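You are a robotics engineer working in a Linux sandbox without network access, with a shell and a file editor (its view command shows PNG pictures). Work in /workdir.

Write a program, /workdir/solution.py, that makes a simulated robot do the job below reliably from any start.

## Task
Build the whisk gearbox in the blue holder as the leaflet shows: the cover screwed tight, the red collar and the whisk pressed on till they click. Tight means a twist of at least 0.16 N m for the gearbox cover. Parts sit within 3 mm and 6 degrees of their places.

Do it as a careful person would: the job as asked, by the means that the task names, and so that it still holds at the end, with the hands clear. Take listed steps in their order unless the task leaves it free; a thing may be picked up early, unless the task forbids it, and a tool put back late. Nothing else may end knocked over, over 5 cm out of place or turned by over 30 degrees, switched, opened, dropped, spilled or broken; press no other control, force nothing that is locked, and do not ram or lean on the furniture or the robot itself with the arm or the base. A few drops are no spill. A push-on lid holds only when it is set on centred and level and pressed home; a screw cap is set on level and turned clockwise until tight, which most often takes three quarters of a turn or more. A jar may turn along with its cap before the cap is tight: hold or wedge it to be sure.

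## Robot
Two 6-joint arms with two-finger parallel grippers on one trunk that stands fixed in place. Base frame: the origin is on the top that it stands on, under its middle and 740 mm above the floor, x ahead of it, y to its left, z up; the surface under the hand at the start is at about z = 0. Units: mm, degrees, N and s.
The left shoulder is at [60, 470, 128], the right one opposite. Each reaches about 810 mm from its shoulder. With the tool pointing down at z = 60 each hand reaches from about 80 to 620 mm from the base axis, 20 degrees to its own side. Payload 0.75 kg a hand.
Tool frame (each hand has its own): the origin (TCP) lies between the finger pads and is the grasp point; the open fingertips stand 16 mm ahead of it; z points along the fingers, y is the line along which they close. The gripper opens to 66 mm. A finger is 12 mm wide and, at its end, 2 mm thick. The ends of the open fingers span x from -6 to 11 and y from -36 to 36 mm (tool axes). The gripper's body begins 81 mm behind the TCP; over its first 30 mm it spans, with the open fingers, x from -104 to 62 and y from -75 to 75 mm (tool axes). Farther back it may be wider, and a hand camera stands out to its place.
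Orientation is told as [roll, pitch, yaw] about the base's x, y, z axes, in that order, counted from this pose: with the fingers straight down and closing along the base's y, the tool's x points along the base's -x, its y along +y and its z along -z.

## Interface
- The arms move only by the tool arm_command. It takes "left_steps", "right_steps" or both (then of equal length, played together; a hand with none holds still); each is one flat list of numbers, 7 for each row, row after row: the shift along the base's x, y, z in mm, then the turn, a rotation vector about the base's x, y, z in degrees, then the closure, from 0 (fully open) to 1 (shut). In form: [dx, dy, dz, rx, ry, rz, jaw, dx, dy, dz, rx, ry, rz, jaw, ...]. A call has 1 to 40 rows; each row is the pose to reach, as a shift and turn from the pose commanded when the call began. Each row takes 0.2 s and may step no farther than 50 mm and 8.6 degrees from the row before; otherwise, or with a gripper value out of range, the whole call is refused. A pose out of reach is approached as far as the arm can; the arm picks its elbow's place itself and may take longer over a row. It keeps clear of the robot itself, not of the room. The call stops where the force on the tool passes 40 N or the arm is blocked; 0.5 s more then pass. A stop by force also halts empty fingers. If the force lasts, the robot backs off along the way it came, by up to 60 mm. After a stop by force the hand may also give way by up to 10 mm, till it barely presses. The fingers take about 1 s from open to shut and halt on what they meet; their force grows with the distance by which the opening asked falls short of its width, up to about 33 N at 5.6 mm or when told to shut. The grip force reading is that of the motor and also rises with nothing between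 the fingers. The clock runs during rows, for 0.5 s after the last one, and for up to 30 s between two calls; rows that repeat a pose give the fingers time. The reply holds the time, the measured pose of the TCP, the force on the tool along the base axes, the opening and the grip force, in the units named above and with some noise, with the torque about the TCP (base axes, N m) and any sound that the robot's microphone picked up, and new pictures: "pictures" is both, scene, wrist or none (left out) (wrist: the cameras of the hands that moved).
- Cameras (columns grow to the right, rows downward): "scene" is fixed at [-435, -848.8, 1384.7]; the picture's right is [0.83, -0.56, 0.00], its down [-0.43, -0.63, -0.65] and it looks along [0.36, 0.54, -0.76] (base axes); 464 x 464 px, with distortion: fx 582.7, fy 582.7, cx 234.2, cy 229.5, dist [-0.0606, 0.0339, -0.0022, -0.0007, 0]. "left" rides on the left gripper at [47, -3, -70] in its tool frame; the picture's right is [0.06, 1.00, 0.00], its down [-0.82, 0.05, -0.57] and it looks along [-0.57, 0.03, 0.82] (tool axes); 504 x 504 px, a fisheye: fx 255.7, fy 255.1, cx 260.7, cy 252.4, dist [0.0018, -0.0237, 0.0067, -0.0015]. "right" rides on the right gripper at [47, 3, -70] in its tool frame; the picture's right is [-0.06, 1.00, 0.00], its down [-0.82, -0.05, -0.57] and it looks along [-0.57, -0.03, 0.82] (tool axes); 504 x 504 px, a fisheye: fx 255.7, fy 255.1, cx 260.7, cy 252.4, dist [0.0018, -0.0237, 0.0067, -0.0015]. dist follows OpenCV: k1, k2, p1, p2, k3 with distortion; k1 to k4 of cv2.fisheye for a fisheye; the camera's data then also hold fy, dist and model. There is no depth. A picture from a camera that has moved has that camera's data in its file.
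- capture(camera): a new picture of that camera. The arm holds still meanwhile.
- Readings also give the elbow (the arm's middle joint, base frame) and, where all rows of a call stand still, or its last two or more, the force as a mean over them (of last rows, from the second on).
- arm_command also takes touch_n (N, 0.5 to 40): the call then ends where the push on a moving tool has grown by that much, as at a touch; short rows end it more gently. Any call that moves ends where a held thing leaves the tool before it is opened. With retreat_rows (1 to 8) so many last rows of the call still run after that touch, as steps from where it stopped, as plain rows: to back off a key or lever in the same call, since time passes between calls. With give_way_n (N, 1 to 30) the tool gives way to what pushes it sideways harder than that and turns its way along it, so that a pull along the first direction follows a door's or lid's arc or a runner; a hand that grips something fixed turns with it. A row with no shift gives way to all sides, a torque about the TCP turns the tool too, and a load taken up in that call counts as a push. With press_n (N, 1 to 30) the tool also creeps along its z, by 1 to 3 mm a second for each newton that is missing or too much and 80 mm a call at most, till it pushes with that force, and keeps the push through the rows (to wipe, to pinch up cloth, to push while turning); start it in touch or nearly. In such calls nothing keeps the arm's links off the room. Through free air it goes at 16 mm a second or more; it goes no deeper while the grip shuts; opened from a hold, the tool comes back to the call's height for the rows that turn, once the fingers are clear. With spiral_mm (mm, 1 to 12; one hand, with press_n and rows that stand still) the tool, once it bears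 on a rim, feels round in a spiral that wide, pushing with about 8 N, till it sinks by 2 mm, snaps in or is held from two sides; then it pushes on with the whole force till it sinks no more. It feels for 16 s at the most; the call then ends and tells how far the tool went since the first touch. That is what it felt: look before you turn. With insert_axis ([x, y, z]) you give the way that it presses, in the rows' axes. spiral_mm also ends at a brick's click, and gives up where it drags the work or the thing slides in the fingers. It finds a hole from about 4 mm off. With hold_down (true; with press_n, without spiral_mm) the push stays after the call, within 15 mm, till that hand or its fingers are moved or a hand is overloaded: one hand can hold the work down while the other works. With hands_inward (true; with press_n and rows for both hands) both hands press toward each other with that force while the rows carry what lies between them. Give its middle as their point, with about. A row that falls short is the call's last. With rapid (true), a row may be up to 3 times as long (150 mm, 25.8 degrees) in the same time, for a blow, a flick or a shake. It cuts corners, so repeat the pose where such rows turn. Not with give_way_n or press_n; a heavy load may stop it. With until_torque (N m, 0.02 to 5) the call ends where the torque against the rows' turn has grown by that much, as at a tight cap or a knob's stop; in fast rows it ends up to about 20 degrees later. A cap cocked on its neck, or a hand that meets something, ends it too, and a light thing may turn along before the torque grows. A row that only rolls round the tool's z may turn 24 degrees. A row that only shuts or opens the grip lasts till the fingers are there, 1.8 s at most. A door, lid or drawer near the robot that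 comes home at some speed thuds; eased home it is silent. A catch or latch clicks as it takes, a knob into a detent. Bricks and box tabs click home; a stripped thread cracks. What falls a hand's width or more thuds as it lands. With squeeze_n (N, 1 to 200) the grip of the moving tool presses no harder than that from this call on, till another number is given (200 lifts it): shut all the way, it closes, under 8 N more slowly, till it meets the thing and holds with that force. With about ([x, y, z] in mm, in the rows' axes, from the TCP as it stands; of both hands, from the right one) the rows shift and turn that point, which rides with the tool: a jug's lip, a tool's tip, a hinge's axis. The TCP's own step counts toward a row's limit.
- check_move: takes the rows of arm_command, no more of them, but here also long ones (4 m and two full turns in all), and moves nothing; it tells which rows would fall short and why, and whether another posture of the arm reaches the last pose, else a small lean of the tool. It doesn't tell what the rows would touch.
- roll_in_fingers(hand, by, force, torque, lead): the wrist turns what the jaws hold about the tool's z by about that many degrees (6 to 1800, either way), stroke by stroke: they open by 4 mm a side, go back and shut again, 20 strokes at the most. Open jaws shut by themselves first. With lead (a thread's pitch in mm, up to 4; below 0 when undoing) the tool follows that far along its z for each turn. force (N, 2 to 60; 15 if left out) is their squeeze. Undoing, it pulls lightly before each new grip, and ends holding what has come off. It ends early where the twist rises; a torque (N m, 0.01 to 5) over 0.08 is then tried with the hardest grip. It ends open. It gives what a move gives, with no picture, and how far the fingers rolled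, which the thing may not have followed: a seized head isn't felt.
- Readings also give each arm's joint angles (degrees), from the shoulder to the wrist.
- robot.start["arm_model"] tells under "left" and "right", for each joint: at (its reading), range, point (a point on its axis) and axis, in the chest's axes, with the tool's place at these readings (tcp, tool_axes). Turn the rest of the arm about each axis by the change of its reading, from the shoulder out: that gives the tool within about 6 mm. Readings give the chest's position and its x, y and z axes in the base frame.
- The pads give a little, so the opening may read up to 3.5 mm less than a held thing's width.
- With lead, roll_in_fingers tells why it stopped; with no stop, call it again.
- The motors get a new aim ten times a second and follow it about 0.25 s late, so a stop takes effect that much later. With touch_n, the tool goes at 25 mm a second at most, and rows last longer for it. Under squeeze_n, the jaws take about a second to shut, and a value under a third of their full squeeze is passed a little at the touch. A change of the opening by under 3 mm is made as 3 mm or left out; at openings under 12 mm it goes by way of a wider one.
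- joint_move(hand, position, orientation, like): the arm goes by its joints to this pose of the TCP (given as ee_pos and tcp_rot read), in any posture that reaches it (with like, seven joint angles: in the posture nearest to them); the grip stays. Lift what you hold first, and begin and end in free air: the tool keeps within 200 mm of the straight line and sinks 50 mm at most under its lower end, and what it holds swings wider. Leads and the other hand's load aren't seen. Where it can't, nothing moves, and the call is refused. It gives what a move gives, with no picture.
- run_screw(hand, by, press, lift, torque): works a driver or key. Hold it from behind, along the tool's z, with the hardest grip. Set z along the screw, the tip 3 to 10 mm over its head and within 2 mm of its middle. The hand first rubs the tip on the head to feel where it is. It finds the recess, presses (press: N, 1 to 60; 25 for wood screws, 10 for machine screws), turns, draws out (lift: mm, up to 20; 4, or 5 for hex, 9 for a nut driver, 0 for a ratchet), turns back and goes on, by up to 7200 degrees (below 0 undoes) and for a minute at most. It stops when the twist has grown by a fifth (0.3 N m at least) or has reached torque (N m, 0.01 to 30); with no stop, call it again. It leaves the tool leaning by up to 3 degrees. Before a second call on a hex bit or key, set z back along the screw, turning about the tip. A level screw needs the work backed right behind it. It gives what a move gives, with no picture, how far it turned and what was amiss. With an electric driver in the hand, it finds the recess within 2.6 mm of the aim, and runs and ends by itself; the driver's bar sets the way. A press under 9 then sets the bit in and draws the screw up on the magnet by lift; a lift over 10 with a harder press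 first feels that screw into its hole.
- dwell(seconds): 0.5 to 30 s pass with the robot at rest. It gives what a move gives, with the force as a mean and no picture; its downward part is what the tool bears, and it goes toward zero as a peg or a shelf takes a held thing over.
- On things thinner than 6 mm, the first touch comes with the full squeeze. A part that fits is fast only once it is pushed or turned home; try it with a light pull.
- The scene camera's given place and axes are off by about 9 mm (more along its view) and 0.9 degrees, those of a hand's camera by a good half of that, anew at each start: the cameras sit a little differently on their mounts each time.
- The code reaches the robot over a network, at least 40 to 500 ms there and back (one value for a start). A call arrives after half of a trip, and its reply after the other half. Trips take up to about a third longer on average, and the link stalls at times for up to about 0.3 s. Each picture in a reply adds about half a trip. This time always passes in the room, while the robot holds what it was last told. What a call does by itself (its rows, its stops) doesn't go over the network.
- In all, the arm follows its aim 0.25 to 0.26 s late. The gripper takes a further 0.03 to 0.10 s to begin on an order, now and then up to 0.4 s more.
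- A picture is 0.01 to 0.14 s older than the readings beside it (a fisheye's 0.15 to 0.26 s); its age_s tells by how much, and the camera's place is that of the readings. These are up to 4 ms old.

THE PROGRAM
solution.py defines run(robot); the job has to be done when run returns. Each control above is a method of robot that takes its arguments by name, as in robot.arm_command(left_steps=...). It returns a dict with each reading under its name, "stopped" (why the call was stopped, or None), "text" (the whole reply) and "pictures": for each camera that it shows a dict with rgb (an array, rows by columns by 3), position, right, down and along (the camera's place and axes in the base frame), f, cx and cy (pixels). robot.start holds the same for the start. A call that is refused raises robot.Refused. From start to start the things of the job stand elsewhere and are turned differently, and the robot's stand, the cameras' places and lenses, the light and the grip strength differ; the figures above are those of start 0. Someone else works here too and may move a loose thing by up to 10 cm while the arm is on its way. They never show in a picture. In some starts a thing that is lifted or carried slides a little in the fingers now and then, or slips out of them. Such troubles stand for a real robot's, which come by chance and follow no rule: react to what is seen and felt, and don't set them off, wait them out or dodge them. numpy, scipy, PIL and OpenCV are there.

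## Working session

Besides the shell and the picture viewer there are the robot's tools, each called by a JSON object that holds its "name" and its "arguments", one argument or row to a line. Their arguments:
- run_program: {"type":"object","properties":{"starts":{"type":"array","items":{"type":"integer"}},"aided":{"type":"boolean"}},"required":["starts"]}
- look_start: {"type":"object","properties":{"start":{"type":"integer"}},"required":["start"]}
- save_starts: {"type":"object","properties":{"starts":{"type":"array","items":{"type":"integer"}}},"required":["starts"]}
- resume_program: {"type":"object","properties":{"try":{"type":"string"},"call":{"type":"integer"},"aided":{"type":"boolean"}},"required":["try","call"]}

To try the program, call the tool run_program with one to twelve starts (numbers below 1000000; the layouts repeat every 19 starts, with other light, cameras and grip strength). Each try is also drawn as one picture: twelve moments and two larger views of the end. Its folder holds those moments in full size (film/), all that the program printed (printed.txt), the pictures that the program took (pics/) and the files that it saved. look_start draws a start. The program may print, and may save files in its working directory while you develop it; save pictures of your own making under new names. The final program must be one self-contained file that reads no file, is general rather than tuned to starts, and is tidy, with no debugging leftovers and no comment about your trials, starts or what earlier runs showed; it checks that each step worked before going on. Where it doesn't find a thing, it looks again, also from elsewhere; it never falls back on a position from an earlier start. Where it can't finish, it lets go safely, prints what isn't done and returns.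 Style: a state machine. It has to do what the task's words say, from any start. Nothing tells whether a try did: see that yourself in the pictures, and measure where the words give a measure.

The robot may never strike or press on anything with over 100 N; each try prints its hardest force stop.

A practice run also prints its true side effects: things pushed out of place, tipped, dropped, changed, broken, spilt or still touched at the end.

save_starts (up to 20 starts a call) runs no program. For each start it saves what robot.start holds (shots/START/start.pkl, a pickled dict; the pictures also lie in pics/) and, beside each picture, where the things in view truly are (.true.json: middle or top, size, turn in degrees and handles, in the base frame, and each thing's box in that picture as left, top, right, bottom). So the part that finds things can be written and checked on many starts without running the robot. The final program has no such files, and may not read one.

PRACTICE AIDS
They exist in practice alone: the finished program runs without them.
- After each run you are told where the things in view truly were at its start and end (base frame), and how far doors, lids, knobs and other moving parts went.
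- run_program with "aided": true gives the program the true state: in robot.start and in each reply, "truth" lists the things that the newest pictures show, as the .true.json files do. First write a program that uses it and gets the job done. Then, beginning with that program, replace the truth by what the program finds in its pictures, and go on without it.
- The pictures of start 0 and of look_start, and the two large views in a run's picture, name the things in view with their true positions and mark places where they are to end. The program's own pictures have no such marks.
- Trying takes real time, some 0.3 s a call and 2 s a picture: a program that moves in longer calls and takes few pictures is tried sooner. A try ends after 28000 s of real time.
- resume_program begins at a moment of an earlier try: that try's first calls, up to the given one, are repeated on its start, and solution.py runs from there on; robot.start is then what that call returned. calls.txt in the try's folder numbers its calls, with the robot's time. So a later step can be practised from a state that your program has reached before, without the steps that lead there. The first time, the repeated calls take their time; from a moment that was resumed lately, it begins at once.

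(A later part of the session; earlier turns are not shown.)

{"name": "run_program", "arguments": {
  "starts": [112,113,114,115,116,117,118,119,120,122,125,129]
}}

```text
start 112: the program ran to its end; ended at 1368 s after 522 calls; force stops 0; side effects: none; picture: runs/039_start112/film.png
truly, at the start (base frame, mm): yellow bell gear middle [156.0, -49.0, 17.0], turned -90.0 degrees; pin deck middle [156.0, -149.0, 17.0], turned -90.0 degrees; spindle gear middle [251.0, -48.0, 24.0], turned -90.0 degrees; brass bush middle [336.0, 412.0, 9.0], turned -90.0 degrees; spindle bearing middle [336.0, 347.0, 8.0], turned -90.0 degrees; white planet gear middle [212.0, 413.0, 9.0], turned -90.0 degrees; black planet gear middle [274.0, 413.0, 9.0], turned -90.0 degrees; white planet gear middle [212.0, 348.0, 9.0], turned -90.0 degrees; black planet gear middle [274.0, 348.0, 9.0], turned -90.0 degrees; white planet gear middle [211.0, 283.0, 9.0], turned -90.0 degrees; black planet gear middle [273.0, 283.0, 9.0], turned -90.0 degrees; gearbox cover middle [252.0, -148.0, 38.0], turned -90.0 degrees; nose collar middle [335.0, 282.0, 9.0], turned -90.0 degrees; wire whisk middle [317.0, 74.0, 15.0], turned -8.0 degrees; blue gear tray middle [274.0, 348.0, 8.0], turned -90.0 degrees; whisk block middle [265.0, 127.0, 9.0], turned -90.0 degrees
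truly, at the end (base frame, mm): gearbox cover middle [150.0, 110.0, 60.0], turned -141.0 degrees; nose collar middle [150.0, 110.0, 91.0], turned -120.0 degrees; wire whisk middle [150.0, 109.0, 152.0], turned 56.0 degrees; blue gear tray middle [273.0, 348.0, 8.0], turned -90.0 degrees; whisk block middle [265.0, 127.0, 9.0], turned -90.0 degrees; gear base middle [150.0, 110.0, 26.0], turned -91.0 degrees; white gear tray middle [201.0, -99.0, 8.0], turned -90.0 degrees; leaflet middle [527.0, 117.0, 133.0], turned -97.0 degrees
Trouble: the fingers shut to 0 mm on the brass pinion
Trouble: no arm can get there
Trouble: the brass pinion has fallen over
Trouble: something is in the way of the hand
Trouble: the pin deck does not go on
Trouble: no arm can get there
Trouble: the pin deck does not go on
Trouble: the pin deck does not go on
The gearbox is built.

start 113: the program ran to its end; ended at 870 s after 347 calls; force stops 0; side effects: none; picture: runs/039_start113/film.png
truly, at the start (base frame, mm): brass pinion middle [311.0, 58.0, 9.0], turned 28.0 degrees; yellow bell gear middle [114.0, -176.0, 17.0], turned -103.0 degrees; pin deck middle [92.0, -274.0, 17.0], turned -103.0 degrees; spindle gear middle [207.0, -197.0, 24.0], turned -103.0 degrees; brass bush middle [261.0, 297.0, 9.0], turned -84.0 degrees; spindle bearing middle [267.0, 232.0, 8.0], turned -84.0 degrees; white planet gear middle [137.0, 285.0, 9.0], turned -84.0 degrees; black planet gear middle [199.0, 291.0, 9.0], turned -84.0 degrees; white planet gear middle [144.0, 220.0, 9.0], turned -84.0 degrees; black planet gear middle [205.0, 226.0, 9.0], turned -84.0 degrees; white planet gear middle [150.0, 155.0, 9.0], turned -84.0 degrees; black planet gear middle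 [212.0, 161.0, 9.0], turned -84.0 degrees; gearbox cover middle [185.0, -295.0, 38.0], turned -103.0 degrees; nose collar middle [273.0, 167.0, 9.0], turned -84.0 degrees; wire whisk middle [211.0, -14.0, 15.0], turned -179.0 degrees; leaflet middle [484.0, 25.0, 133.0], turned -103.0 degrees
truly, at the end (base frame, mm): gearbox cover middle [150.0, 10.0, 60.0], turned -147.0 degrees; nose collar middle [150.0, 10.0, 91.0], turned -85.0 degrees; wire whisk middle [150.0, 10.0, 151.0], turned -94.0 degrees; blue gear tray middle [205.0, 226.0, 8.0], turned -84.0 degrees; white gear tray middle [147.0, -235.0, 8.0], turned -103.0 degrees; whisk block middle [275.0, 10.0, 9.0], turned -90.0 degrees; gear base middle [150.0, 10.0, 26.0], turned -89.0 degrees; leaflet middle [484.0, 25.0, 133.0], turned -103.0 degrees
Trouble: the white planet gear is not where it was seen
Trouble: the arm falls short
The gearbox is built.

start 114: the program ran to its end; ended at 922 s after 369 calls; force stops 0; side effects: none; picture: runs/039_start114/film.png
truly, at the start (base frame, mm): brass pinion middle [438.0, 190.0, 9.0], turned 21.0 degrees; yellow bell gear middle [124.0, -207.0, 17.0], turned -64.0 degrees; pin deck middle [168.0, -297.0, 17.0], turned -64.0 degrees; spindle gear middle [210.0, -165.0, 24.0], turned -64.0 degrees; brass bush middle [348.0, 318.0, 9.0], turned -83.0 degrees; spindle bearing middle [356.0, 253.0, 8.0], turned -83.0 degrees; white planet gear middle [225.0, 304.0, 9.0], turned -83.0 degrees; black planet gear middle [287.0, 311.0, 9.0], turned -83.0 degrees; white planet gear middle [233.0, 239.0, 9.0], turned -83.0 degrees; black planet gear middle [294.0, 246.0, 9.0], turned -83.0 degrees; white planet gear middle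 [240.0, 174.0, 9.0], turned -83.0 degrees; black planet gear middle [302.0, 182.0, 9.0], turned -83.0 degrees; gearbox cover middle [254.0, -255.0, 38.0], turned -64.0 degrees; nose collar middle [363.0, 189.0, 9.0], turned -83.0 degrees; wire whisk middle [388.0, -29.0, 23.0], turned -51.0 degrees; whisk block middle [364.0, 13.0, 9.0], turned -98.0 degrees
truly, at the end (base frame, mm): spindle gear middle [250.0, 10.0, 73.0], turned -66.0 degrees; gearbox cover middle [250.0, 10.0, 60.0], turned -49.0 degrees; nose collar middle [250.0, 10.0, 91.0], turned -130.0 degrees; wire whisk middle [248.0, 11.0, 151.0], turned -12.0 degrees; white gear tray middle [187.0, -232.0, 8.0], turned -64.0 degrees; blue gear tray middle [294.0, 246.0, 8.0], turned -83.0 degrees; gear base middle [250.0, 10.0, 26.0], turned -89.0 degrees; whisk block middle [364.0, 13.0, 9.0], turned -98.0 degrees; leaflet middle [603.0, 83.0, 133.0], turned -95.0 degrees
Trouble: the white planet gear is not where it was seen
Trouble: the wire whisk does not click
The gearbox is built.

start 115: the program ran to its end; ended at 907 s after 327 calls; force stops 0; side effects: none; picture: runs/039_start115/film.png
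truly, at the start (base frame, mm): brass pinion middle [413.0, -211.0, 9.0], turned 154.0 degrees; yellow bell gear middle [208.0, -237.0, 17.0], turned -101.0 degrees; pin deck middle [189.0, -335.0, 17.0], turned -101.0 degrees; spindle gear middle [301.0, -255.0, 24.0], turned -101.0 degrees; brass bush middle [248.0, 237.0, 9.0], turned -123.0 degrees; spindle bearing middle [212.0, 183.0, 8.0], turned -123.0 degrees; white planet gear middle [143.0, 305.0, 9.0], turned -123.0 degrees; black planet gear middle [196.0, 271.0, 9.0], turned -123.0 degrees; white planet gear middle [108.0, 250.0, 9.0], turned -123.0 degrees; black planet gear middle [160.0, 216.0, 9.0], turned -123.0 degrees; white planet gear middle [73.0, 196.0, 9.0], turned -123.0 degrees; black planet gear middle [125.0, 162.0, 9.0], turned -123.0 degrees; gearbox cover middle [282.0, -353.0, 38.0], turned -101.0 degrees; nose collar middle [177.0, 128.0, 9.0], turned -123.0 degrees; wire whisk middle [291.0, -158.0, 15.0], turned -104.0 degrees; gear base middle [200.0, -40.0, 26.0], turned -90.0 degrees
truly, at the end (base frame, mm): spindle gear middle [200.0, -39.0, 73.0], turned -98.0 degrees; gearbox cover middle [200.0, -40.0, 60.0], turned -54.0 degrees; nose collar middle [200.0, -40.0, 91.0], turned -136.0 degrees; wire whisk middle [199.0, -39.0, 151.0], turned -150.0 degrees; white gear tray middle [242.0, -294.0, 8.0], turned -101.0 degrees; blue gear tray middle [160.0, 216.0, 8.0], turned -123.0 degrees; gear base middle [200.0, -40.0, 26.0], turned -89.0 degrees; whisk block middle [325.0, -40.0, 9.0], turned -90.0 degrees; leaflet middle [568.0, -61.0, 133.0], turned -81.0 degrees
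Trouble: the nose collar does not click
Trouble: stopped in row 5 (right hand): the held thing left the tool; the commanded pose is now the measured one
The gearbox is built.

start 116: the program ran to its end; ended at 1158 s after 585 calls; force stops 1, the hardest at 58 N; side effects: none; picture: runs/039_start116/film.png
truly, at the start (base frame, mm): brass pinion middle [162.0, -147.0, 9.0], turned -139.0 degrees; yellow bell gear middle [258.0, -210.0, 17.0], turned -85.0 degrees; pin deck middle [266.0, -310.0, 17.0], turned -85.0 degrees; spindle gear middle [352.0, -202.0, 24.0], turned -85.0 degrees; brass bush middle [337.0, 323.0, 9.0], turned -92.0 degrees; spindle bearing middle [334.0, 258.0, 8.0], turned -92.0 degrees; white planet gear middle [213.0, 328.0, 9.0], turned -92.0 degrees; black planet gear middle [275.0, 326.0, 9.0], turned -92.0 degrees; white planet gear middle [210.0, 263.0, 9.0], turned -92.0 degrees; black planet gear middle [272.0, 261.0, 9.0], turned -92.0 degrees; white planet gear middle [208.0, 198.0, 9.0], turned -92.0 degrees; black planet gear middle [270.0, 196.0, 9.0], turned -92.0 degrees; gearbox cover middle [361.0, -302.0, 38.0], turned -85.0 degrees; nose collar middle [332.0, 194.0, 9.0], turned -92.0 degrees; wire whisk middle [358.0, 39.0, 15.0], turned -91.0 degrees; gear base middle [250.0, 10.0, 26.0], turned -90.0 degrees
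truly, at the end (base frame, mm): brass pinion middle [236.0, 38.0, 50.0], turned -142.0 degrees; yellow bell gear middle [258.0, -210.0, 17.0], turned -85.0 degrees; pin deck middle [266.0, -310.0, 17.0], turned -85.0 degrees; spindle gear middle [352.0, -202.0, 24.0], turned -85.0 degrees; brass bush middle [336.0, 322.0, 9.0], turned -92.0 degrees; spindle bearing middle [333.0, 257.0, 8.0], turned -92.0 degrees; white planet gear middle [212.0, 326.0, 9.0], turned -92.0 degrees; black planet gear middle [274.0, 324.0, 9.0], turned -92.0 degrees; white planet gear middle [214.0, 214.0, 9.0], turned 167.0 degrees; black planet gear middle [272.0, 259.0, 9.0], turned -92.0 degrees; white planet gear middle [249.0, 39.0, 55.0], turned -52.0 degrees; black planet gear middle [269.0, 194.0, 9.0], turned -92.0 degrees; gearbox cover middle [361.0, -302.0, 38.0], turned -85.0 degrees; nose collar middle [331.0, 192.0, 9.0], turned -92.0 degrees; wire whisk middle [352.0, 39.0, 15.0], turned -157.0 degrees; blue gear tray middle [272.0, 259.0, 8.0], turned -92.0 degrees
Trouble: the white planet gear has tilted in the fingers
Trouble: the white planet gear does not go on
Trouble: stopped in row 3 (left hand): the force on the tool passed its limit at 58 N (the readings are from after the stop); the commanded pose is now the measured one
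Trouble: the white planet gear has tilted in the fingers
Trouble: the white planet gear does not go on
Trouble: the white planet gear does not go on
Trouble: the white planet gear does not go on
Trouble: the white planet gear has tilted in the fingers
Trouble: the white planet gear does not go on
Trouble: the white planet gear does not go on
Trouble: the white planet gear does not go on
Trouble: the white planet gear does not go on
Trouble: the white planet gear has tilted in the fingers
Trouble: the white planet gear does not go on
Trouble: the white planet gear has tilted in the fingers
Not done: set the white planet gear, set the white planet gear, set the yellow bell gear, set the pin deck, set the black planet gear, set the black planet gear, set the black planet gear, set the spindle gear, set the brass bush, set the spindle bearing, set the gearbox cover, set the nose collar, set the wire whisk

start 117: the program ran to its end; ended at 785 s after 320 calls; force stops 0; side effects: none; picture: runs/039_start117/film.png
truly, at the start (base frame, mm): brass pinion middle [322.0, -48.0, 9.0], turned -71.0 degrees; yellow bell gear middle [194.0, -212.0, 17.0], turned -87.0 degrees; pin deck middle [199.0, -312.0, 17.0], turned -87.0 degrees; spindle gear middle [289.0, -207.0, 24.0], turned -87.0 degrees; brass bush middle [315.0, 363.0, 9.0], turned -82.0 degrees; spindle bearing middle [324.0, 299.0, 8.0], turned -82.0 degrees; white planet gear middle [192.0, 347.0, 9.0], turned -82.0 degrees; black planet gear middle [254.0, 355.0, 9.0], turned -82.0 degrees; white planet gear middle [201.0, 282.0, 9.0], turned -82.0 degrees; black planet gear middle [262.0, 290.0, 9.0], turned -82.0 degrees; white planet gear middle [209.0, 218.0, 9.0], turned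 -82.0 degrees; black planet gear middle [271.0, 226.0, 9.0], turned -82.0 degrees; gearbox cover middle [294.0, -307.0, 38.0], turned -87.0 degrees; nose collar middle [332.0, 234.0, 9.0], turned -82.0 degrees; wire whisk middle [298.0, 116.0, 15.0], turned -125.0 degrees; whisk block middle [375.0, 10.0, 9.0], turned -90.0 degrees
truly, at the end (base frame, mm): gearbox cover middle [250.0, 10.0, 60.0], turned -56.0 degrees; nose collar middle [250.0, 10.0, 91.0], turned -72.0 degrees; wire whisk middle [251.0, 7.0, 151.0], turned 48.0 degrees; blue gear tray middle [262.0, 290.0, 8.0], turned -82.0 degrees; white gear tray middle [241.0, -260.0, 8.0], turned -87.0 degrees; gear base middle [250.0, 10.0, 26.0], turned -89.0 degrees; whisk block middle [375.0, 10.0, 9.0], turned -90.0 degrees; leaflet middle [564.0, -39.0, 133.0], turned -96.0 degrees
The gearbox is built.

start 118: the program ran to its end; ended at 1123 s after 403 calls; force stops 0; side effects: none; picture: runs/039_start118/film.png
truly, at the start (base frame, mm): brass pinion middle [225.0, -57.0, 9.0], turned 141.0 degrees; yellow bell gear middle [171.0, -209.0, 17.0], turned -100.0 degrees; pin deck middle [153.0, -308.0, 17.0], turned -100.0 degrees; spindle gear middle [265.0, -226.0, 24.0], turned -100.0 degrees; brass bush middle [324.0, 286.0, 9.0], turned -98.0 degrees; spindle bearing middle [316.0, 222.0, 8.0], turned -98.0 degrees; white planet gear middle [202.0, 302.0, 9.0], turned -98.0 degrees; black planet gear middle [263.0, 294.0, 9.0], turned -98.0 degrees; white planet gear middle [193.0, 238.0, 9.0], turned -98.0 degrees; black planet gear middle [254.0, 230.0, 9.0], turned -98.0 degrees; white planet gear middle [184.0, 174.0, 9.0], turned -98.0 degrees;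 black planet gear middle [246.0, 165.0, 9.0], turned -98.0 degrees; gearbox cover middle [247.0, -325.0, 38.0], turned -100.0 degrees; nose collar middle [307.0, 157.0, 9.0], turned -98.0 degrees; wire whisk middle [284.0, -37.0, 24.0], turned 18.0 degrees; whisk block middle [251.0, -18.0, 9.0], turned -88.0 degrees
truly, at the end (base frame, mm): gearbox cover middle [150.0, 10.0, 60.0], turned -86.0 degrees; nose collar middle [150.0, 10.0, 91.0], turned -24.0 degrees; wire whisk middle [149.0, 11.0, 151.0], turned 7.0 degrees; white gear tray middle [206.0, -267.0, 8.0], turned -100.0 degrees; blue gear tray middle [254.0, 230.0, 8.0], turned -98.0 degrees; whisk block middle [251.0, -17.0, 9.0], turned -88.0 degrees; gear base middle [150.0, 10.0, 26.0], turned -91.0 degrees; leaflet middle [520.0, -33.0, 133.0], turned -81.0 degrees
Trouble: something is in the way of the hand
Trouble: the black planet gear has tilted in the fingers
Trouble: the black planet gear has tilted in the fingers
The gearbox is built.

start 119: the program ran to its end; ended at 875 s after 356 calls; force stops 0; side effects: none; picture: runs/039_start119/film.png
truly, at the start (base frame, mm): brass pinion middle [461.0, 98.0, 9.0], turned 29.0 degrees; yellow bell gear middle [188.0, -182.0, 17.0], turned -109.0 degrees; pin deck middle [156.0, -276.0, 17.0], turned -109.0 degrees; spindle gear middle [278.0, -212.0, 24.0], turned -109.0 degrees; brass bush middle [217.0, 325.0, 9.0], turned -72.0 degrees; spindle bearing middle [237.0, 263.0, 8.0], turned -72.0 degrees; white planet gear middle [99.0, 286.0, 9.0], turned -72.0 degrees; black planet gear middle [158.0, 306.0, 9.0], turned -72.0 degrees; white planet gear middle [119.0, 225.0, 9.0], turned -72.0 degrees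; black planet gear middle [178.0, 244.0, 9.0], turned -72.0 degrees; white planet gear middle [140.0, 163.0, 9.0], turned -72.0 degrees; black planet gear middle [199.0, 182.0, 9.0], turned -72.0 degrees; gearbox cover middle [246.0, -307.0, 38.0], turned -109.0 degrees; nose collar middle [257.0, 201.0, 9.0], turned -72.0 degrees; wire whisk middle [347.0, -44.0, 24.0], turned 61.0 degrees; gear base middle [250.0, 10.0, 26.0], turned -90.0 degrees
truly, at the end (base frame, mm): spindle gear middle [251.0, 11.0, 73.0], turned -125.0 degrees; gearbox cover middle [250.0, 10.0, 60.0], turned -110.0 degrees; nose collar middle [250.0, 10.0, 91.0], turned -63.0 degrees; wire whisk middle [251.0, 12.0, 151.0], turned -12.0 degrees; white gear tray middle [215.0, -243.0, 8.0], turned -109.0 degrees; blue gear tray middle [178.0, 244.0, 8.0], turned -72.0 degrees; gear base middle [250.0, 10.0, 26.0], turned -91.0 degrees; whisk block middle [375.0, 10.0, 9.0], turned -90.0 degrees
The gearbox is built.

start 120: the program ran to its end; ended at 887 s after 332 calls; force stops 0; side effects: none; picture: runs/039_start120/film.png
truly, at the start (base frame, mm): brass pinion middle [377.0, 267.0, 9.0], turned 56.0 degrees; yellow bell gear middle [188.0, -247.0, 17.0], turned -82.0 degrees; pin deck middle [201.0, -346.0, 17.0], turned -82.0 degrees; spindle gear middle [282.0, -234.0, 24.0], turned -82.0 degrees; brass bush middle [267.0, 309.0, 9.0], turned -79.0 degrees; spindle bearing middle [280.0, 246.0, 8.0], turned -79.0 degrees; white planet gear middle [146.0, 285.0, 9.0], turned -79.0 degrees; black planet gear middle [206.0, 297.0, 9.0], turned -79.0 degrees; white planet gear middle [158.0, 221.0, 9.0], turned -79.0 degrees; black planet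 gear middle [219.0, 233.0, 9.0], turned -79.0 degrees; white planet gear middle [171.0, 157.0, 9.0], turned -79.0 degrees; black planet gear middle [232.0, 170.0, 9.0], turned -79.0 degrees; gearbox cover middle [296.0, -333.0, 38.0], turned -82.0 degrees; nose collar middle [293.0, 182.0, 9.0], turned -79.0 degrees; wire whisk middle [175.0, -121.0, 15.0], turned -132.0 degrees; whisk block middle [325.0, -40.0, 9.0], turned -90.0 degrees
truly, at the end (base frame, mm): spindle gear middle [200.0, -39.0, 73.0], turned -99.0 degrees; gearbox cover middle [200.0, -40.0, 60.0], turned -38.0 degrees; nose collar middle [200.0, -40.0, 91.0], turned -126.0 degrees; wire whisk middle [200.0, -39.0, 151.0], turned 31.0 degrees; white gear tray middle [239.0, -290.0, 8.0], turned -82.0 degrees; blue gear tray middle [219.0, 234.0, 8.0], turned -79.0 degrees; gear base middle [200.0, -40.0, 26.0], turned -90.0 degrees; whisk block middle [325.0, -40.0, 9.0], turned -90.0 degrees; leaflet middle [541.0, 26.0, 133.0], turned -80.0 degrees
Trouble: the yellow bell gear is not where it was seen
The gearbox is built.

start 122: the program ran to its end; ended at 1507 s after 557 calls; force stops 0; side effects: none; picture: runs/039_start122/film.png
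truly, at the start (base frame, mm): brass pinion middle [123.0, -81.0, 9.0], turned 138.0 degrees; yellow bell gear middle [267.0, -314.0, 17.0], turned -79.0 degrees; pin deck middle [286.0, -412.0, 17.0], turned -79.0 degrees; spindle gear middle [361.0, -297.0, 24.0], turned -79.0 degrees; brass bush middle [340.0, 240.0, 9.0], turned -92.0 degrees; spindle bearing middle [337.0, 175.0, 8.0], turned -92.0 degrees; white planet gear middle [216.0, 246.0, 9.0], turned -92.0 degrees; black planet gear middle [278.0, 243.0, 9.0], turned -92.0 degrees; white planet gear middle [213.0, 181.0, 9.0], turned -92.0 degrees; black planet gear middle [275.0, 178.0, 9.0], turned -92.0 degrees; white planet gear middle [211.0, 116.0, 9.0], turned -92.0 degrees; black planet gear middle [273.0, 113.0, 9.0], turned -92.0 degrees; gearbox cover middle [379.0, -395.0, 38.0], turned -79.0 degrees; nose collar middle [335.0, 110.0, 9.0], turned -92.0 degrees; wire whisk middle [21.0, -205.0, 15.0], turned -168.0 degrees; blue gear tray middle [275.0, 178.0, 8.0], turned -92.0 degrees
truly, at the end (base frame, mm): spindle gear middle [251.0, -90.0, 73.0], turned -80.0 degrees; gearbox cover middle [250.0, -90.0, 60.0], turned -35.0 degrees; nose collar middle [250.0, -90.0, 91.0], turned -127.0 degrees; wire whisk middle [249.0, -89.0, 151.0], turned -95.0 degrees; white gear tray middle [321.0, -355.0, 8.0], turned -79.0 degrees; blue gear tray middle [276.0, 178.0, 8.0], turned -92.0 degrees; gear base middle [250.0, -90.0, 26.0], turned -91.0 degrees; whisk block middle [375.0, -90.0, 9.0], turned -90.0 degrees; leaflet middle [600.0, -145.0, 133.0], turned -94.0 degrees
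Trouble: the fingers shut to 0 mm on the white planet gear
Trouble: the arm falls short
Trouble: the black planet gear does not go on
Trouble: the brass bush does not go on
Trouble: the spindle bearing does not go on
Trouble: the spindle bearing does not go on
The gearbox is built.

start 125: the program ran to its end; ended at 827 s after 334 calls; force stops 0; side effects: none; picture: runs/039_start125/film.png
truly, at the start (base frame, mm): brass pinion middle [108.0, -7.0, 9.0], turned -52.0 degrees; yellow bell gear middle [259.0, -161.0, 17.0], turned -91.0 degrees; pin deck middle [257.0, -261.0, 17.0], turned -91.0 degrees; spindle gear middle [354.0, -162.0, 24.0], turned -91.0 degrees; brass bush middle [350.0, 323.0, 9.0], turned -91.0 degrees; spindle bearing middle [348.0, 258.0, 8.0], turned -91.0 degrees; white planet gear middle [226.0, 326.0, 9.0], turned -91.0 degrees; black planet gear middle [288.0, 325.0, 9.0], turned -91.0 degrees; white planet gear middle [224.0, 262.0, 9.0], turned -91.0 degrees; black planet gear middle [286.0, 260.0, 9.0], turned -91.0 degrees; white planet gear middle [222.0, 197.0, 9.0], turned -91.0 degrees; black planet gear middle [284.0, 195.0, 9.0], turned -91.0 degrees; gearbox cover middle [353.0, -262.0, 38.0], turned -91.0 degrees; nose collar middle [346.0, 193.0, 9.0], turned -91.0 degrees; wire whisk middle [331.0, -32.0, 77.0], turned -97.0 degrees; blue gear tray middle [286.0, 260.0, 8.0], turned -91.0 degrees
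truly, at the end (base frame, mm): gearbox cover middle [250.0, 10.0, 60.0], turned -56.0 degrees; nose collar middle [250.0, 10.0, 91.0], turned -91.0 degrees; wire whisk middle [252.0, 9.0, 151.0], turned -79.0 degrees; blue gear tray middle [286.0, 260.0, 8.0], turned -91.0 degrees; white gear tray middle [303.0, -212.0, 8.0], turned -91.0 degrees; gear base middle [250.0, 10.0, 26.0], turned -89.0 degrees; whisk block middle [335.0, 8.0, 9.0], turned -97.0 degrees; leaflet middle [564.0, -81.0, 133.0], turned -92.0 degrees
The gearbox is built.

start 129: the program ran to its end; ended at 1096 s after 410 calls; force stops 0; side effects: none; picture: runs/039_start129/film.png
truly, at the start (base frame, mm): brass pinion middle [143.0, -37.0, 9.0], turned 72.0 degrees; yellow bell gear middle [227.0, -240.0, 17.0], turned -98.0 degrees; pin deck middle [213.0, -339.0, 17.0], turned -98.0 degrees; spindle gear middle [321.0, -254.0, 24.0], turned -98.0 degrees; brass bush middle [238.0, 287.0, 9.0], turned -80.0 degrees; spindle bearing middle [250.0, 223.0, 8.0], turned -80.0 degrees; white planet gear middle [116.0, 265.0, 9.0], turned -80.0 degrees; black planet gear middle [177.0, 276.0, 9.0], turned -80.0 degrees; white planet gear middle [128.0, 201.0, 9.0], turned -80.0 degrees; black planet gear middle [189.0, 212.0, 9.0], turned -80.0 degrees; white planet gear middle [139.0, 137.0, 9.0], turned -80.0 degrees; black planet gear middle [200.0, 148.0, 9.0], turned -80.0 degrees; gearbox cover middle [307.0, -353.0, 38.0], turned -98.0 degrees; nose collar middle [261.0, 159.0, 9.0], turned -80.0 degrees; wire whisk middle [346.0, -93.0, 26.0], turned 8.0 degrees; whisk block middle [313.0, -38.0, 9.0], turned -81.0 degrees
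truly, at the end (base frame, mm): spindle gear middle [201.0, -39.0, 73.0], turned -67.0 degrees; gearbox cover middle [200.0, -39.0, 60.0], turned -53.0 degrees; nose collar middle [200.0, -39.0, 91.0], turned -134.0 degrees; wire whisk middle [201.0, -39.0, 151.0], turned -48.0 degrees; white gear tray middle [264.0, -296.0, 8.0], turned -98.0 degrees; blue gear tray middle [189.0, 212.0, 8.0], turned -80.0 degrees; gear base middle [200.0, -39.0, 26.0], turned -90.0 degrees; whisk block middle [313.0, -38.0, 9.0], turned -81.0 degrees; leaflet middle [575.0, -37.0, 133.0], turned -102.0 degrees
Trouble: the wire whisk does not go on
The gearbox is built.
```

```bash
cd /workdir; cat dev/sm.py dev/trace.py dev/show.py; ls runs/039_start116 | head -30; head -70 runs/039_start116/out.txt | cut -c1-220
```

```text
"compact story of each try of a run: per part the states, as letters"
import sys,glob,re
for d in sorted(glob.glob(f'/workdir/runs/{sys.argv[1]}*'),key=lambda d:int(d.split('start')[1].split('_')[0])):
    out=[];cur=None;cpu=0
    for l in open(d+'/out.txt'):
        w=l.split()
        if not w: continue
        if w[0]=='cpu': cpu+=int(w[1]); continue
        if 'TROUBLE' in l: out.append(f'[{w[0]} {w[3]}: {" ".join(w[4:])[:34]}]'); continue
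        if 'Error' in l: out.append('!!'+l.strip()[:80]); continue
        m=re.match(r'\s*(\d+) t\s*([\d.]+) (\w+)\s*(\S+ \S+)?',l)
        if not m: continue
        n,t,s,p=m.groups()
        if s=='approach' and p!=cur: cur=p; out.append(f' {p.split()[0][:2]}{p.split()[1][:2]}@{n}:')
        if s=='release': cur=None
        out.append({'approach':'','close_in':'','push_in':'i','grasp':'g','carry':'','aim':'','land':'L','lift_again':'^','release':'.','search':'S','put_down':'P','back_off':'b','screw':'s','reach_cover':'R','reach_top':'T','press':'p','survey':'','finish':'F'}.get(s,s))
    print(d.split('/')[-1],''.join(out)[:int(sys.argv[2]) if len(sys.argv)>2 else 700],'cpu',cpu)
import time, types
def _key(o): return '%.2f_%.1f_%.1f' % (o['clock'], o['left_ee_pos'][0], o['right_ee_pos'][0])
class _P(pickle.Pickler):
    def persistent_id(s, o):
        if isinstance(o, Logged): return ('robot',)
        if isinstance(o, Part): return ('part', PARTS.index(o))
        if isinstance(o, type) and globals().get(o.__name__) is o: return ('class', o.__name__)
        if isinstance(o, types.MethodType) and isinstance(o.__self__, Build): return ('method', o.__name__)
class _U(pickle.Unpickler):
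    def persistent_load(s, k):
        return s.robot if k[0] == 'robot' else PARTS[k[1]] if k[0] == 'part' else globals()[k[1]] if k[0] == 'class' else k[1]
def load_state(path, robot):
    u = _U(open(path, 'rb')); u.robot = robot; return u.load()
def said(a): return ' | '.join(l for l in a.reply['text'].split('\n') if not l.startswith(('stops so', 'left_', 'right_', 'chest', 'right joints allow', 'left joints', 'right joints', 'clock', 'truth')))[:300]
def truth_of(robot, name, near):
    c = [t for t in robot.truth if t['name'] == name]
    if not c: return None
    return min(c, key=lambda t: length(np.array(t['centre'][:2]) - near[:2]))
SEEN = []
def tell(b, robot, name):
    a = b.arm; s = f'{robot.n:4d} t{robot.last["clock"]:6.1f} {name:10s}'; seen = ' '.join(SEEN); SEEN.clear()
    if name in ('next_step', 'complete'): return
    if b.thing is None or name in ('search', 'survey', 'finish'):
        return note(s, [(t.part.name[:7], t.pose.p.round().astype(int).tolist()) for t in b.bench.loose] if name in ('search', 'survey') else '')
    part = b.bench.built[-1].part if name in ('screw', 'press', 'reach_top', 'reach_cover') else b.part
    s += f' {part.name[:12]:12s} {a.side[0]} op{a.opening:5.1f} F{a.reading("force")}'
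    if name in ('approach', 'close_in', 'grasp', 'put_down', 'carry', 'reach_top', 'reach_cover'): s += f' lean{np.degrees(np.arccos(-a.tool.R[2, 2])):.0f}'
    if name in ('approach', 'close_in', 'put_down'): s += f' at{b.thing.pose.p}' + ('' if is_upright(b.thing.pose) else f' lying{heading(b.thing.pose.R[:, 2]):.0f}')
    if name == 'grasp': s += f' held{b.held.p}' + ('' if b.direct else ' INDIRECT')
    if name in ('carry', 'aim', 'land', 'push_in', 'lift_again'):
        s += f' miss{b.miss()} held{b.held.p} tilt{np.degrees(np.arccos(min(1, (a.tool @ b.held).R[2, 2]))):.1f}'
    if name == 'screw': s += f' turned{b.turned}'
    t = truth_of(robot, part.name, a.tool.p) if robot.truth else None
    if t: s += f' TRUE{[int(c) for c in t["centre"]]} z{int(t["foot_top_z"][0])} tilt{t["tilt"]} yaw{int(t["yaw"])}'
    note(s, seen, said(a) if name in ('land', 'press', 'screw', 'push_in') else '')
def _spy_on(cls, name, show):
    plain = getattr(cls, name)
    def spied(self, *a, **k):
        o = plain(self, *a, **k); SEEN.append(show(o, self, *a)); return o
    setattr(cls, name, spied)
_spy_on(Bench, 'confirm', lambda o, s, t, v, *a: f'presence{t.shape.presence(v, t.pose):.2f}{"" if o else " NO"}')
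_spy_on(Bench, 'sight_built', lambda o, s, t, v: f'{t.part.name[:4]}{s.holder.pose.R.T @ (o[0].p - t.pose.p)}fit{o[1]:.2f}')
_spy_on(Whisk, 'crown', lambda o, *a: f'crown{o}')
_spy_on(Bench, 'showing', lambda o, *a: f'showing{o:.2f}')
def run(robot):
    T0 = time.time()
    robot = Logged(robot); os.makedirs('/tmp/states', exist_ok=True)
    if robot.start['clock'] > 0:
        off = lambda f: np.abs((np.array(os.path.basename(f)[:-4].split('_'), float) - np.array(_key(robot.start).split('_'), float)) * [10, 1, 1]).sum()
        path = min(glob.glob('/tmp/states/*.pkl'), key=off); assert off(path) < 1.5, 'no state saved here'
        name, b = load_state(path, robot); state = getattr(b, name)
    else:
        b = Build(robot); state = b.survey
    b = globals().get('on_start', lambda b: b)(b)
    while state:
        if b.troubles > MOST_TROUBLES: state = b.finish
        name = state.__name__
        for path in (f'/tmp/states/{_key(robot.last)}.pkl', f'state_{robot.n}.pkl'):
            if robot.n and not os.path.exists(path):
                with open(path, 'wb') as f: _P(f).dump((name, b))
        t0 = time.process_time()
        try:
            state = state(); tell(b, robot, name)
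        except (Trouble, robot.Refused) as trouble:
            note(robot.n, 'TROUBLE in', name, trouble, *SEEN); SEEN.clear()
            try: state = b.recover(trouble)
            except Exception: note(traceback.format_exc()); return
        except Exception: note(traceback.format_exc()); return
        if time.process_time() - t0 > 8: note('     cpu', round(time.process_time() - t0))
        if (robot.n > 800 or time.time() - T0 > 4200) and state and state.__name__ != 'finish': note('WATCHDOG'); state = b.finish
        if globals().get('stop_at', lambda b, s: False)(b, state): return note('stopped as planned', robot.n)
_follow = Arm.follow
def _traced_follow(self, poses, *a, **k):
    _follow(self, poses, *a, **k); self.last_error = poses[-1].gap(self.tool)
    with open('moves.txt', 'a') as f: print(self.robot.n, self.side[0], len(poses), 'goal', poses[-1].p, 'err', self.last_error, 'F', self.reading('force'), 'op', self.opening, 'q', self.joints, {k: v for k, v in k.items() if k in ('push', 'contact')} or '', said(self)[:80], file=f)
Arm.follow = _traced_follow
"show.py RUN n1 n2 ... : the wrist pictures of these calls side by side (upside down), with truth of a named thing"
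import sys; sys.path.insert(0,'/workdir/dev')
from load import *
from PIL import Image
L=readlog(sys.argv[1]); ims=[]
for n in map(int,sys.argv[2:]):
    for h,p in (L[n][2].get('pictures') or {}).items():
        im=np.ascontiguousarray(p['rgb'][20:440,60:460]); cv2.putText(im,f'{n} {h}',(5,15),0,.5,(255,255,0)); ims.append(im)
while len(ims)>4 and len(ims)%4: ims.append(ims[0]*0)
Image.fromarray(np.vstack([np.hstack(ims[i:i+4]) for i in range(0,len(ims),4)])).save('/workdir/v/a.png')
calls.txt
film
film.png
log.pkl
moves.txt
out.txt
pics
printed.txt
solution.py
state_100.pkl
state_101.pkl
state_104.pkl
state_105.pkl
state_111.pkl
state_113.pkl
state_114.pkl
state_116.pkl
state_118.pkl
state_120.pkl
state_121.pkl
state_123.pkl
state_124.pkl
state_126.pkl
state_127.pkl
state_128.pkl
state_138.pkl
state_140.pkl
state_141.pkl
state_145.pkl
state_147.pkl
  20 t  73.1 survey     [('black p', [269, 191, 4]), ('gearbox', [358, -303, 4]), ('black p', [272, 322, 4]), ('brass p', [160, -152, 0]), ('white p', [207, 194, 4]), ('black p', [269, 257, 4]), ('white p', [208, 259, 4]
     cpu 60
  22 t 103.3 approach   brass pinion r op 30.1 F[0.7 0.5 3.5] lean38 at[ 160.6 -149.5    1.4] presence0.85 
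  23 t 105.4 close_in   brass pinion r op 30.1 F[0.9 0.6 1.9] lean38 at[ 161.3 -149.2    1.8] presence0.87 
  25 t 109.0 grasp      brass pinion r op 10.2 F[1.4 1.5 3.6] lean38 held[-3.2  0.  25.5]  
  27 t 113.8 carry      brass pinion r op 10.2 F[1.1 0.6 2.5] lean38 miss[ 0.1  0.9 14.9] held[-3.2  0.  25.5] tilt0.5  
  28 t 115.7 aim        brass pinion r op  9.9 F[0.8 0.2 2.7] miss[-0.2 -0.4  4. ] held[-3.2 -0.1 25.6] tilt0.1  
  29 t 118.2 land       brass pinion r op  9.9 F[0.4 1.2 2.8] miss[ 0.2 -0.1 -5.4] held[-3.2 -0.1 25.6] tilt0.2  
  32 t 123.3 release    brass pinion r op 16.1 F[ -9.3 -11.1  -1.2] bras[ 0.1 -0.1  0. ]fit1.00 showing0.86 
  36 t 133.4 approach   white planet l op 31.0 F[ 0.2 -2.3  2. ] lean0 at[208.4 195.7   4. ] presence0.97 
  37 t 135.6 close_in   white planet l op 31.0 F[ 1.  -0.7  4. ] lean0 at[208.4 195.3   4. ] presence0.97 
  39 t 139.1 grasp      white planet l op 12.4 F[-0.2  0.   5. ] lean0 held[ 3.5  0.1 18.3]  
  41 t 144.7 carry      white planet l op 12.4 F[ 0.5 -1.1  3.4] lean1 miss[ 1.8 -0.5 14.6] held[ 3.5  0.1 18.3] tilt0.5  
  45 t 150.0 aim        white planet l op 12.4 F[ 3.1 -9.7 -2.3] miss[-0.6 -0.6  3.5] held[ 3.4  0.  18.3] tilt0.1  
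  47 t 154.2 land       white planet l op 12.4 F[ 1.7 -5.3 14. ] miss[  0.9  -0.  -10.3] held[ 3.4  0.  18.3] tilt0.3  
  50 t 159.5 release    white planet l op 22.3 F[ 0.9 -0.5 -5.6] whit[ 0.8 -0.1  0. ]fit1.00 showing0.97 
  52 t 166.4 approach   white planet l op 31.3 F[-0.3 -1.4  3.4] lean12 at[210.4 259.9   4. ] presence0.98 
  53 t 168.6 close_in   white planet l op 31.3 F[ 0.1 -1.1  4.2] lean12 at[210.4 259.5   4. ] presence0.99 
  56 t 173.2 grasp      white planet l op 11.8 F[ 1.2 -0.2  6.8] lean12 held[ 5.2  0.  19.9]  
  58 t 178.2 carry      white planet l op 11.5 F[-0.6  0.   3. ] lean12 miss[-0.9  1.  12.3] held[ 5.2  0.  19.9] tilt0.2  
  62 t 183.8 aim        white planet l op 11.5 F[  4.5 -11.2  -1.6] miss[-0.6 -0.5  3.4] held[ 7.3 -0.  19.4] tilt0.2  
  63 t 186.4 land       white planet l op 11.8 F[-0.9  1.2 10.8] miss[ 0.  -0.2 -5.1] held[ 7.3 -0.  19.4] tilt0.5  
  64 t 188.8 lift_again white planet l op 11.8 F[-0.7  0.2 -5.8] miss[ 0.1  1.1 14.6] held[ 7.3 -0.  19.4] tilt0.2  
  69 t 195.7 aim        white planet l op 11.8 F[ 1.4 -0.2  8.9] miss[ 0.5 -0.5  5. ] held[ 6.5  0.1 20.7] tilt0.0  
  70 t 198.4 land       white planet l op 11.8 F[ 0.1  1.6 19.6] miss[ 4.  -4.5  4.1] held[ 6.5  0.1 20.7] tilt2.0  
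  71 t 200.3 lift_again white planet l op 11.8 F[ 0.5 -1.6 -5. ] miss[-4.6  1.3 12.1] held[ 6.5  0.1 20.7] tilt0.5  
71 TROUBLE in aim the white planet gear has tilted in the fingers
  72 t 201.8 back_off   white planet l op 11.8 F[ 0.6 -1.1 -4.9]  
  78 t 215.7 put_down   white planet l op 26.7 F[-0.2 -0.4 -5.1] lean12 at[215. 245.   4.]  
  80 t 222.1 approach   white planet l op 30.7 F[ 0.4 -1.7  4.4] lean12 at[213.  245.3   4. ] presence0.97 
  81 t 224.3 close_in   white planet l op 30.7 F[ 0.8 -0.5  5. ] lean12 at[213.  244.7   4. ] presence0.97 
  83 t 227.5 grasp      white planet l op 12.4 F[ 2.6 -1.1  4.9] lean12 held[ 3.8  0.  18.5]  
  85 t 232.3 carry      white planet l op 12.4 F[ 0.  -1.2  2.6] lean11 miss[-1.8 -0.1 14. ] held[ 3.8  0.  18.5] tilt0.6  
  87 t 235.9 aim        white planet l op 12.4 F[ 2.  -5.9 15.1] miss[ 2.5 -3.9 12.5] held[ 3.8  0.  18.5] tilt1.4  
  88 t 237.4 lift_again white planet l op 12.4 F[0.3 2.1 0.8] miss[-0.7  0.6 12.2] held[ 3.8  0.  18.5] tilt0.2  
  90 t 241.0 aim        white planet l op 12.4 F[ 1.2 -4.6 19.1] miss[ 1.2 -1.8 12.2] held[ 3.8  0.  18.6] tilt0.9  
  91 t 242.3 lift_again white planet l op 12.4 F[-0.9  2.7  7.5] miss[-0.1 -0.6 12.5] held[ 3.8  0.  18.6] tilt0.1  
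  93 t 245.9 aim        white planet l op 12.1 F[-0.4 -1.6 21.6] miss[ 1.5 -1.9 11.5] held[ 3.8  0.1 18.6] tilt1.1  
  94 t 247.2 lift_again white planet l op 12.1 F[-1.3  3.8 10.3] miss[-0.4  0.3 11.5] held[ 3.8  0.1 18.6] tilt0.2  
  96 t 250.8 aim        white planet l op 12.1 F[-1.9  4.8 22.5] miss[ 0.6 -2.3 11.7] held[ 3.7  0.1 18.6] tilt0.9  
  97 t 252.1 lift_again white planet l op 12.1 F[-0.6  0.4 10.3] miss[-0.1 -0.3 11.6] held[ 3.7  0.1 18.6] tilt0.1  
  99 t 255.7 aim        white planet l op 11.8 F[ 1.2 -3.6 27.9] miss[ 2.6 -3.1 10. ] held[ 3.1  0.2 18.7] tilt1.1  
100 TROUBLE in lift_again the white planet gear does not go on
 101 t 258.6 back_off   white planet l op 11.8 F[ 1.7 -5.7  5.1]  
104 TROUBLE in put_down stopped in row 3 (left hand): the force on the tool passed its limit at 58 N (the readings are from after the stop); the commanded pose is now the measured one
 105 t 266.4 back_off   white planet l op 11.8 F[-0.6  1.9 -0.9]  
 111 t 277.5 put_down   white planet l op 26.7 F[ 0.2 -0.5 -6.5] lean12 at[215. 210.   4.]  
 113 t 283.0 approach   white planet l op 30.7 F[ 1.  -0.9  4. ] lean12 at[213.1 211.    4. ] presence0.91 
 114 t 285.1 close_in   white planet l op 30.7 F[ 0.5 -1.   3.6] lean12 at[213.3 210.7   4. ] presence0.94 
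 116 t 288.7 grasp      white planet l op 11.8 F[-1.3  1.8  2.1] lean12 held[ 4.8  0.1 19. ]  
 118 t 293.5 carry      white planet l op 11.8 F[ 0.9 -1.9  4. ] lean11 miss[ 0.2 -0.1 14.3] held[ 4.8  0.1 19. ] tilt0.8  
 120 t 297.1 aim        white planet l op 11.8 F[ 2.  -5.2 14.9] miss[ 2.5 -3.4 11.7] held[ 4.8  0.  19. ] tilt1.0  
 121 t 298.6 lift_again white planet l op 11.8 F[ 1.4 -2.1 -4. ] miss[-1.4  1.9 12.6] held[ 4.8  0.  19. ] tilt0.6  
 123 t 302.2 aim        white planet l op 11.8 F[ 0.5 -0.3 18.2] miss[ 0.1 -2.5 11.8] held[ 4.2  0.  19.2] tilt1.1  
 124 t 303.5 lift_again white planet l op 11.8 F[-1.6  4.1  6.2] miss[-1.4 -0.1 12.1] held[ 4.2  0.  19.2] tilt0.1  
 126 t 307.1 aim        white planet l op 11.8 F[ 1.1 -1.8 20.5] miss[ 1.2 -2.7 11.3] held[ 4.   0.  19.2] tilt0.9  
 127 t 308.3 lift_again white planet l op 11.8 F[ 0.3 -1.2  1.2] miss[-1.6  2.1 11.3] held[ 4.   0.  19.2] tilt0.8  
127 TROUBLE in aim the white planet gear has tilted in the fingers
 128 t 309.9 back_off   white planet l op 11.8 F[ 1.2 -1.5  0.3]  
 138 t 327.6 put_down   white planet l op 26.7 F[ 0.4  0.5 -5.7] lean10 at[215. 210.   4.]  
 140 t 333.2 approach   white planet l op 30.7 F[ 0.1 -0.5  2. ] lean12 at[214.8 213.5   4. ] presence0.96 
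 141 t 335.1 close_in   white planet l op 30.7 F[ 1.5 -2.2  4.4] lean12 at[214.7 213.2   4. ] presence0.96 
 145 t 340.6 grasp      white planet l op 11.8 F[ 1.  -1.9  0.7] lean12 held[ 5.7  0.  18.3]  
 147 t 345.4 carry      white planet l op 11.8 F[ 0.9 -2.   3.1] lean12 miss[ 2.  -0.3 15.4] held[ 5.7  0.  18.3] tilt0.2  
 149 t 349.0 aim        white planet l op 11.8 F[ 2.2 -3.  13.8] miss[ 3.3 -2.7 10.7] held[ 5.7  0.1 18.3] tilt1.1  
 150 t 350.5 lift_again white planet l op 11.8 F[ 1.2 -0.1 -4.9] miss[-1.1  3.4 11. ] held[ 5.7  0.1 18.3] tilt0.8  
 157 t 359.2 aim        white planet l op 11.8 F[-1.2  1.8  5.2] miss[-0.7 -0.1  2.9] held[ 5.7  0.1 18.4] tilt0.1  
 158 t 361.7 land       white planet l op 11.8 F[ 2.3 -6.4 21.2] miss[ 3.5 -7.1  3.1] held[ 5.7  0.1 18.4] tilt2.1  
 159 t 363.8 lift_again white planet l op 11.8 F[-0.4  0.8 -4.9] miss[ 0.8  3.  11.2] held[ 5.7  0.1 18.4] tilt0.6  
 165 t 371.6 aim        white planet l op 11.8 F[ 2.1 -2.8  5.5] miss[0.7 0.2 3.1] held[ 5.6  0.1 18.4] tilt0.2  
```

```bash
cd /workdir; awk '$1>=56 && $1<=72' runs/039_start116/moves.txt | cut -c1-230; python dev/show.py 039_start116 56 58 59 62 63 64 70 71
```

```text
58 l 16 goal [246.2  17.2  84.5] err [-0.9  0.9 -5.7  0.2  0.1  0.1] F [-0.6  0.   3. ] op 11.5 q [71.2 22.4 89.1 -8.6 56.5 10.1]  
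59 l 3 goal [247.3  15.4  71.9] err [ 1.2  0.4 -1.5  0.2  0.2 -0.2] F [-2.9  6.4  0.5] op 11.5 q [70.9 23.6 88.9 -8.5 55.6  9.4]  
60 l 1 goal [247.3  15.4  70. ] err [ 1.5 -0.5 -0.1 -0.2 -0.  -0.1] F [ 2.4 -6.1 -1.6] op 11.5 q [70.9 23.6 89.  -8.7 55.   9.8]  
61 l 1 goal [247.3  15.4  69.3] err [ 1.3  0.2  1.2 -0.  -0.1 -0. ] F [  3.  -10.4  -2.3] op 11.5 q [71.  23.5 89.1 -8.8 55.2  9.8]  
62 l 1 goal [247.3  15.4  69.9] err [-0.6 -0.5  0.  -0.2  0.   0. ] F [  4.5 -11.2  -1.6] op 11.5 q [71.1 23.4 89.3 -8.7 55.  10.1]  
63 l 7 goal [247.3  15.4  56.5] err [ 0.  -0.   4.9 -0.5 -0.2  0.1] F [-0.9  1.2 10.8] op 11.8 q [71.1 23.8 90.4 -8.9 53.  10.3] {'contact': True} 
64 l 5 goal [247.3  15.4  80.5] err [ 0.1  1.1  0.6 -0.2  0.1  0.2] F [-0.7  0.2 -5.8] op 11.8 q [71.  22.4 88.5 -8.5 56.7 10. ]  
65 l 3 goal [246.3  16.8  73. ] err [ 0.8 -0.5  1.2 -0.   0.2  0.1] F [ 0.2 -0.7  4.9] op 11.8 q [70.6 22.9 89.1 -7.4 55.6  5. ]  
66 l 2 goal [246.2  16.7  71.1] err [ 1.6 -1.5  2.1 -0.3 -0.1  0. ] F [ 2.1 -3.   9.7] op 11.8 q [70.7 23.  89.3 -7.7 55.   5.1]  
67 l 2 goal [246.2  16.7  71.1] err [ 1.6 -1.4  2.  -0.4 -0.2  0.1] F [ 1.4 -2.8  7.8] op 11.8 q [70.7 23.  89.4 -7.7 54.8  5.3]  
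68 l 1 goal [246.2  16.7  71.1] err [ 1.5 -1.4  2.  -0.4 -0.1  0.1] F [ 1.6 -4.2 10.2] op 11.8 q [70.6 23.  89.4 -7.6 54.8  5.1]  
69 l 1 goal [246.2  16.7  71.1] err [ 0.5 -0.5  1.5 -0.  -0.   0.1] F [ 1.4 -0.2  8.9] op 11.8 q [70.7 23.  89.4 -7.7 55.2  5.3]  
70 l 8 goal [246.2  16.7  57.6] err [ 3.5 -3.6 14.4 -1.6 -1.   0.1] F [ 0.1  1.6 19.6] op 11.8 q [70.7 22.7 90.2 -8.1 52.7  5.4] {'contact': True} 
71 l 3 goal [246.2  16.7  81.6] err [-4.4  1.1 -1.9  0.4  0.4 -0.3] F [ 0.5 -1.6 -5. ] op 11.8 q [71.1 22.1 89.2 -7.4 56.8  5.2]  
```

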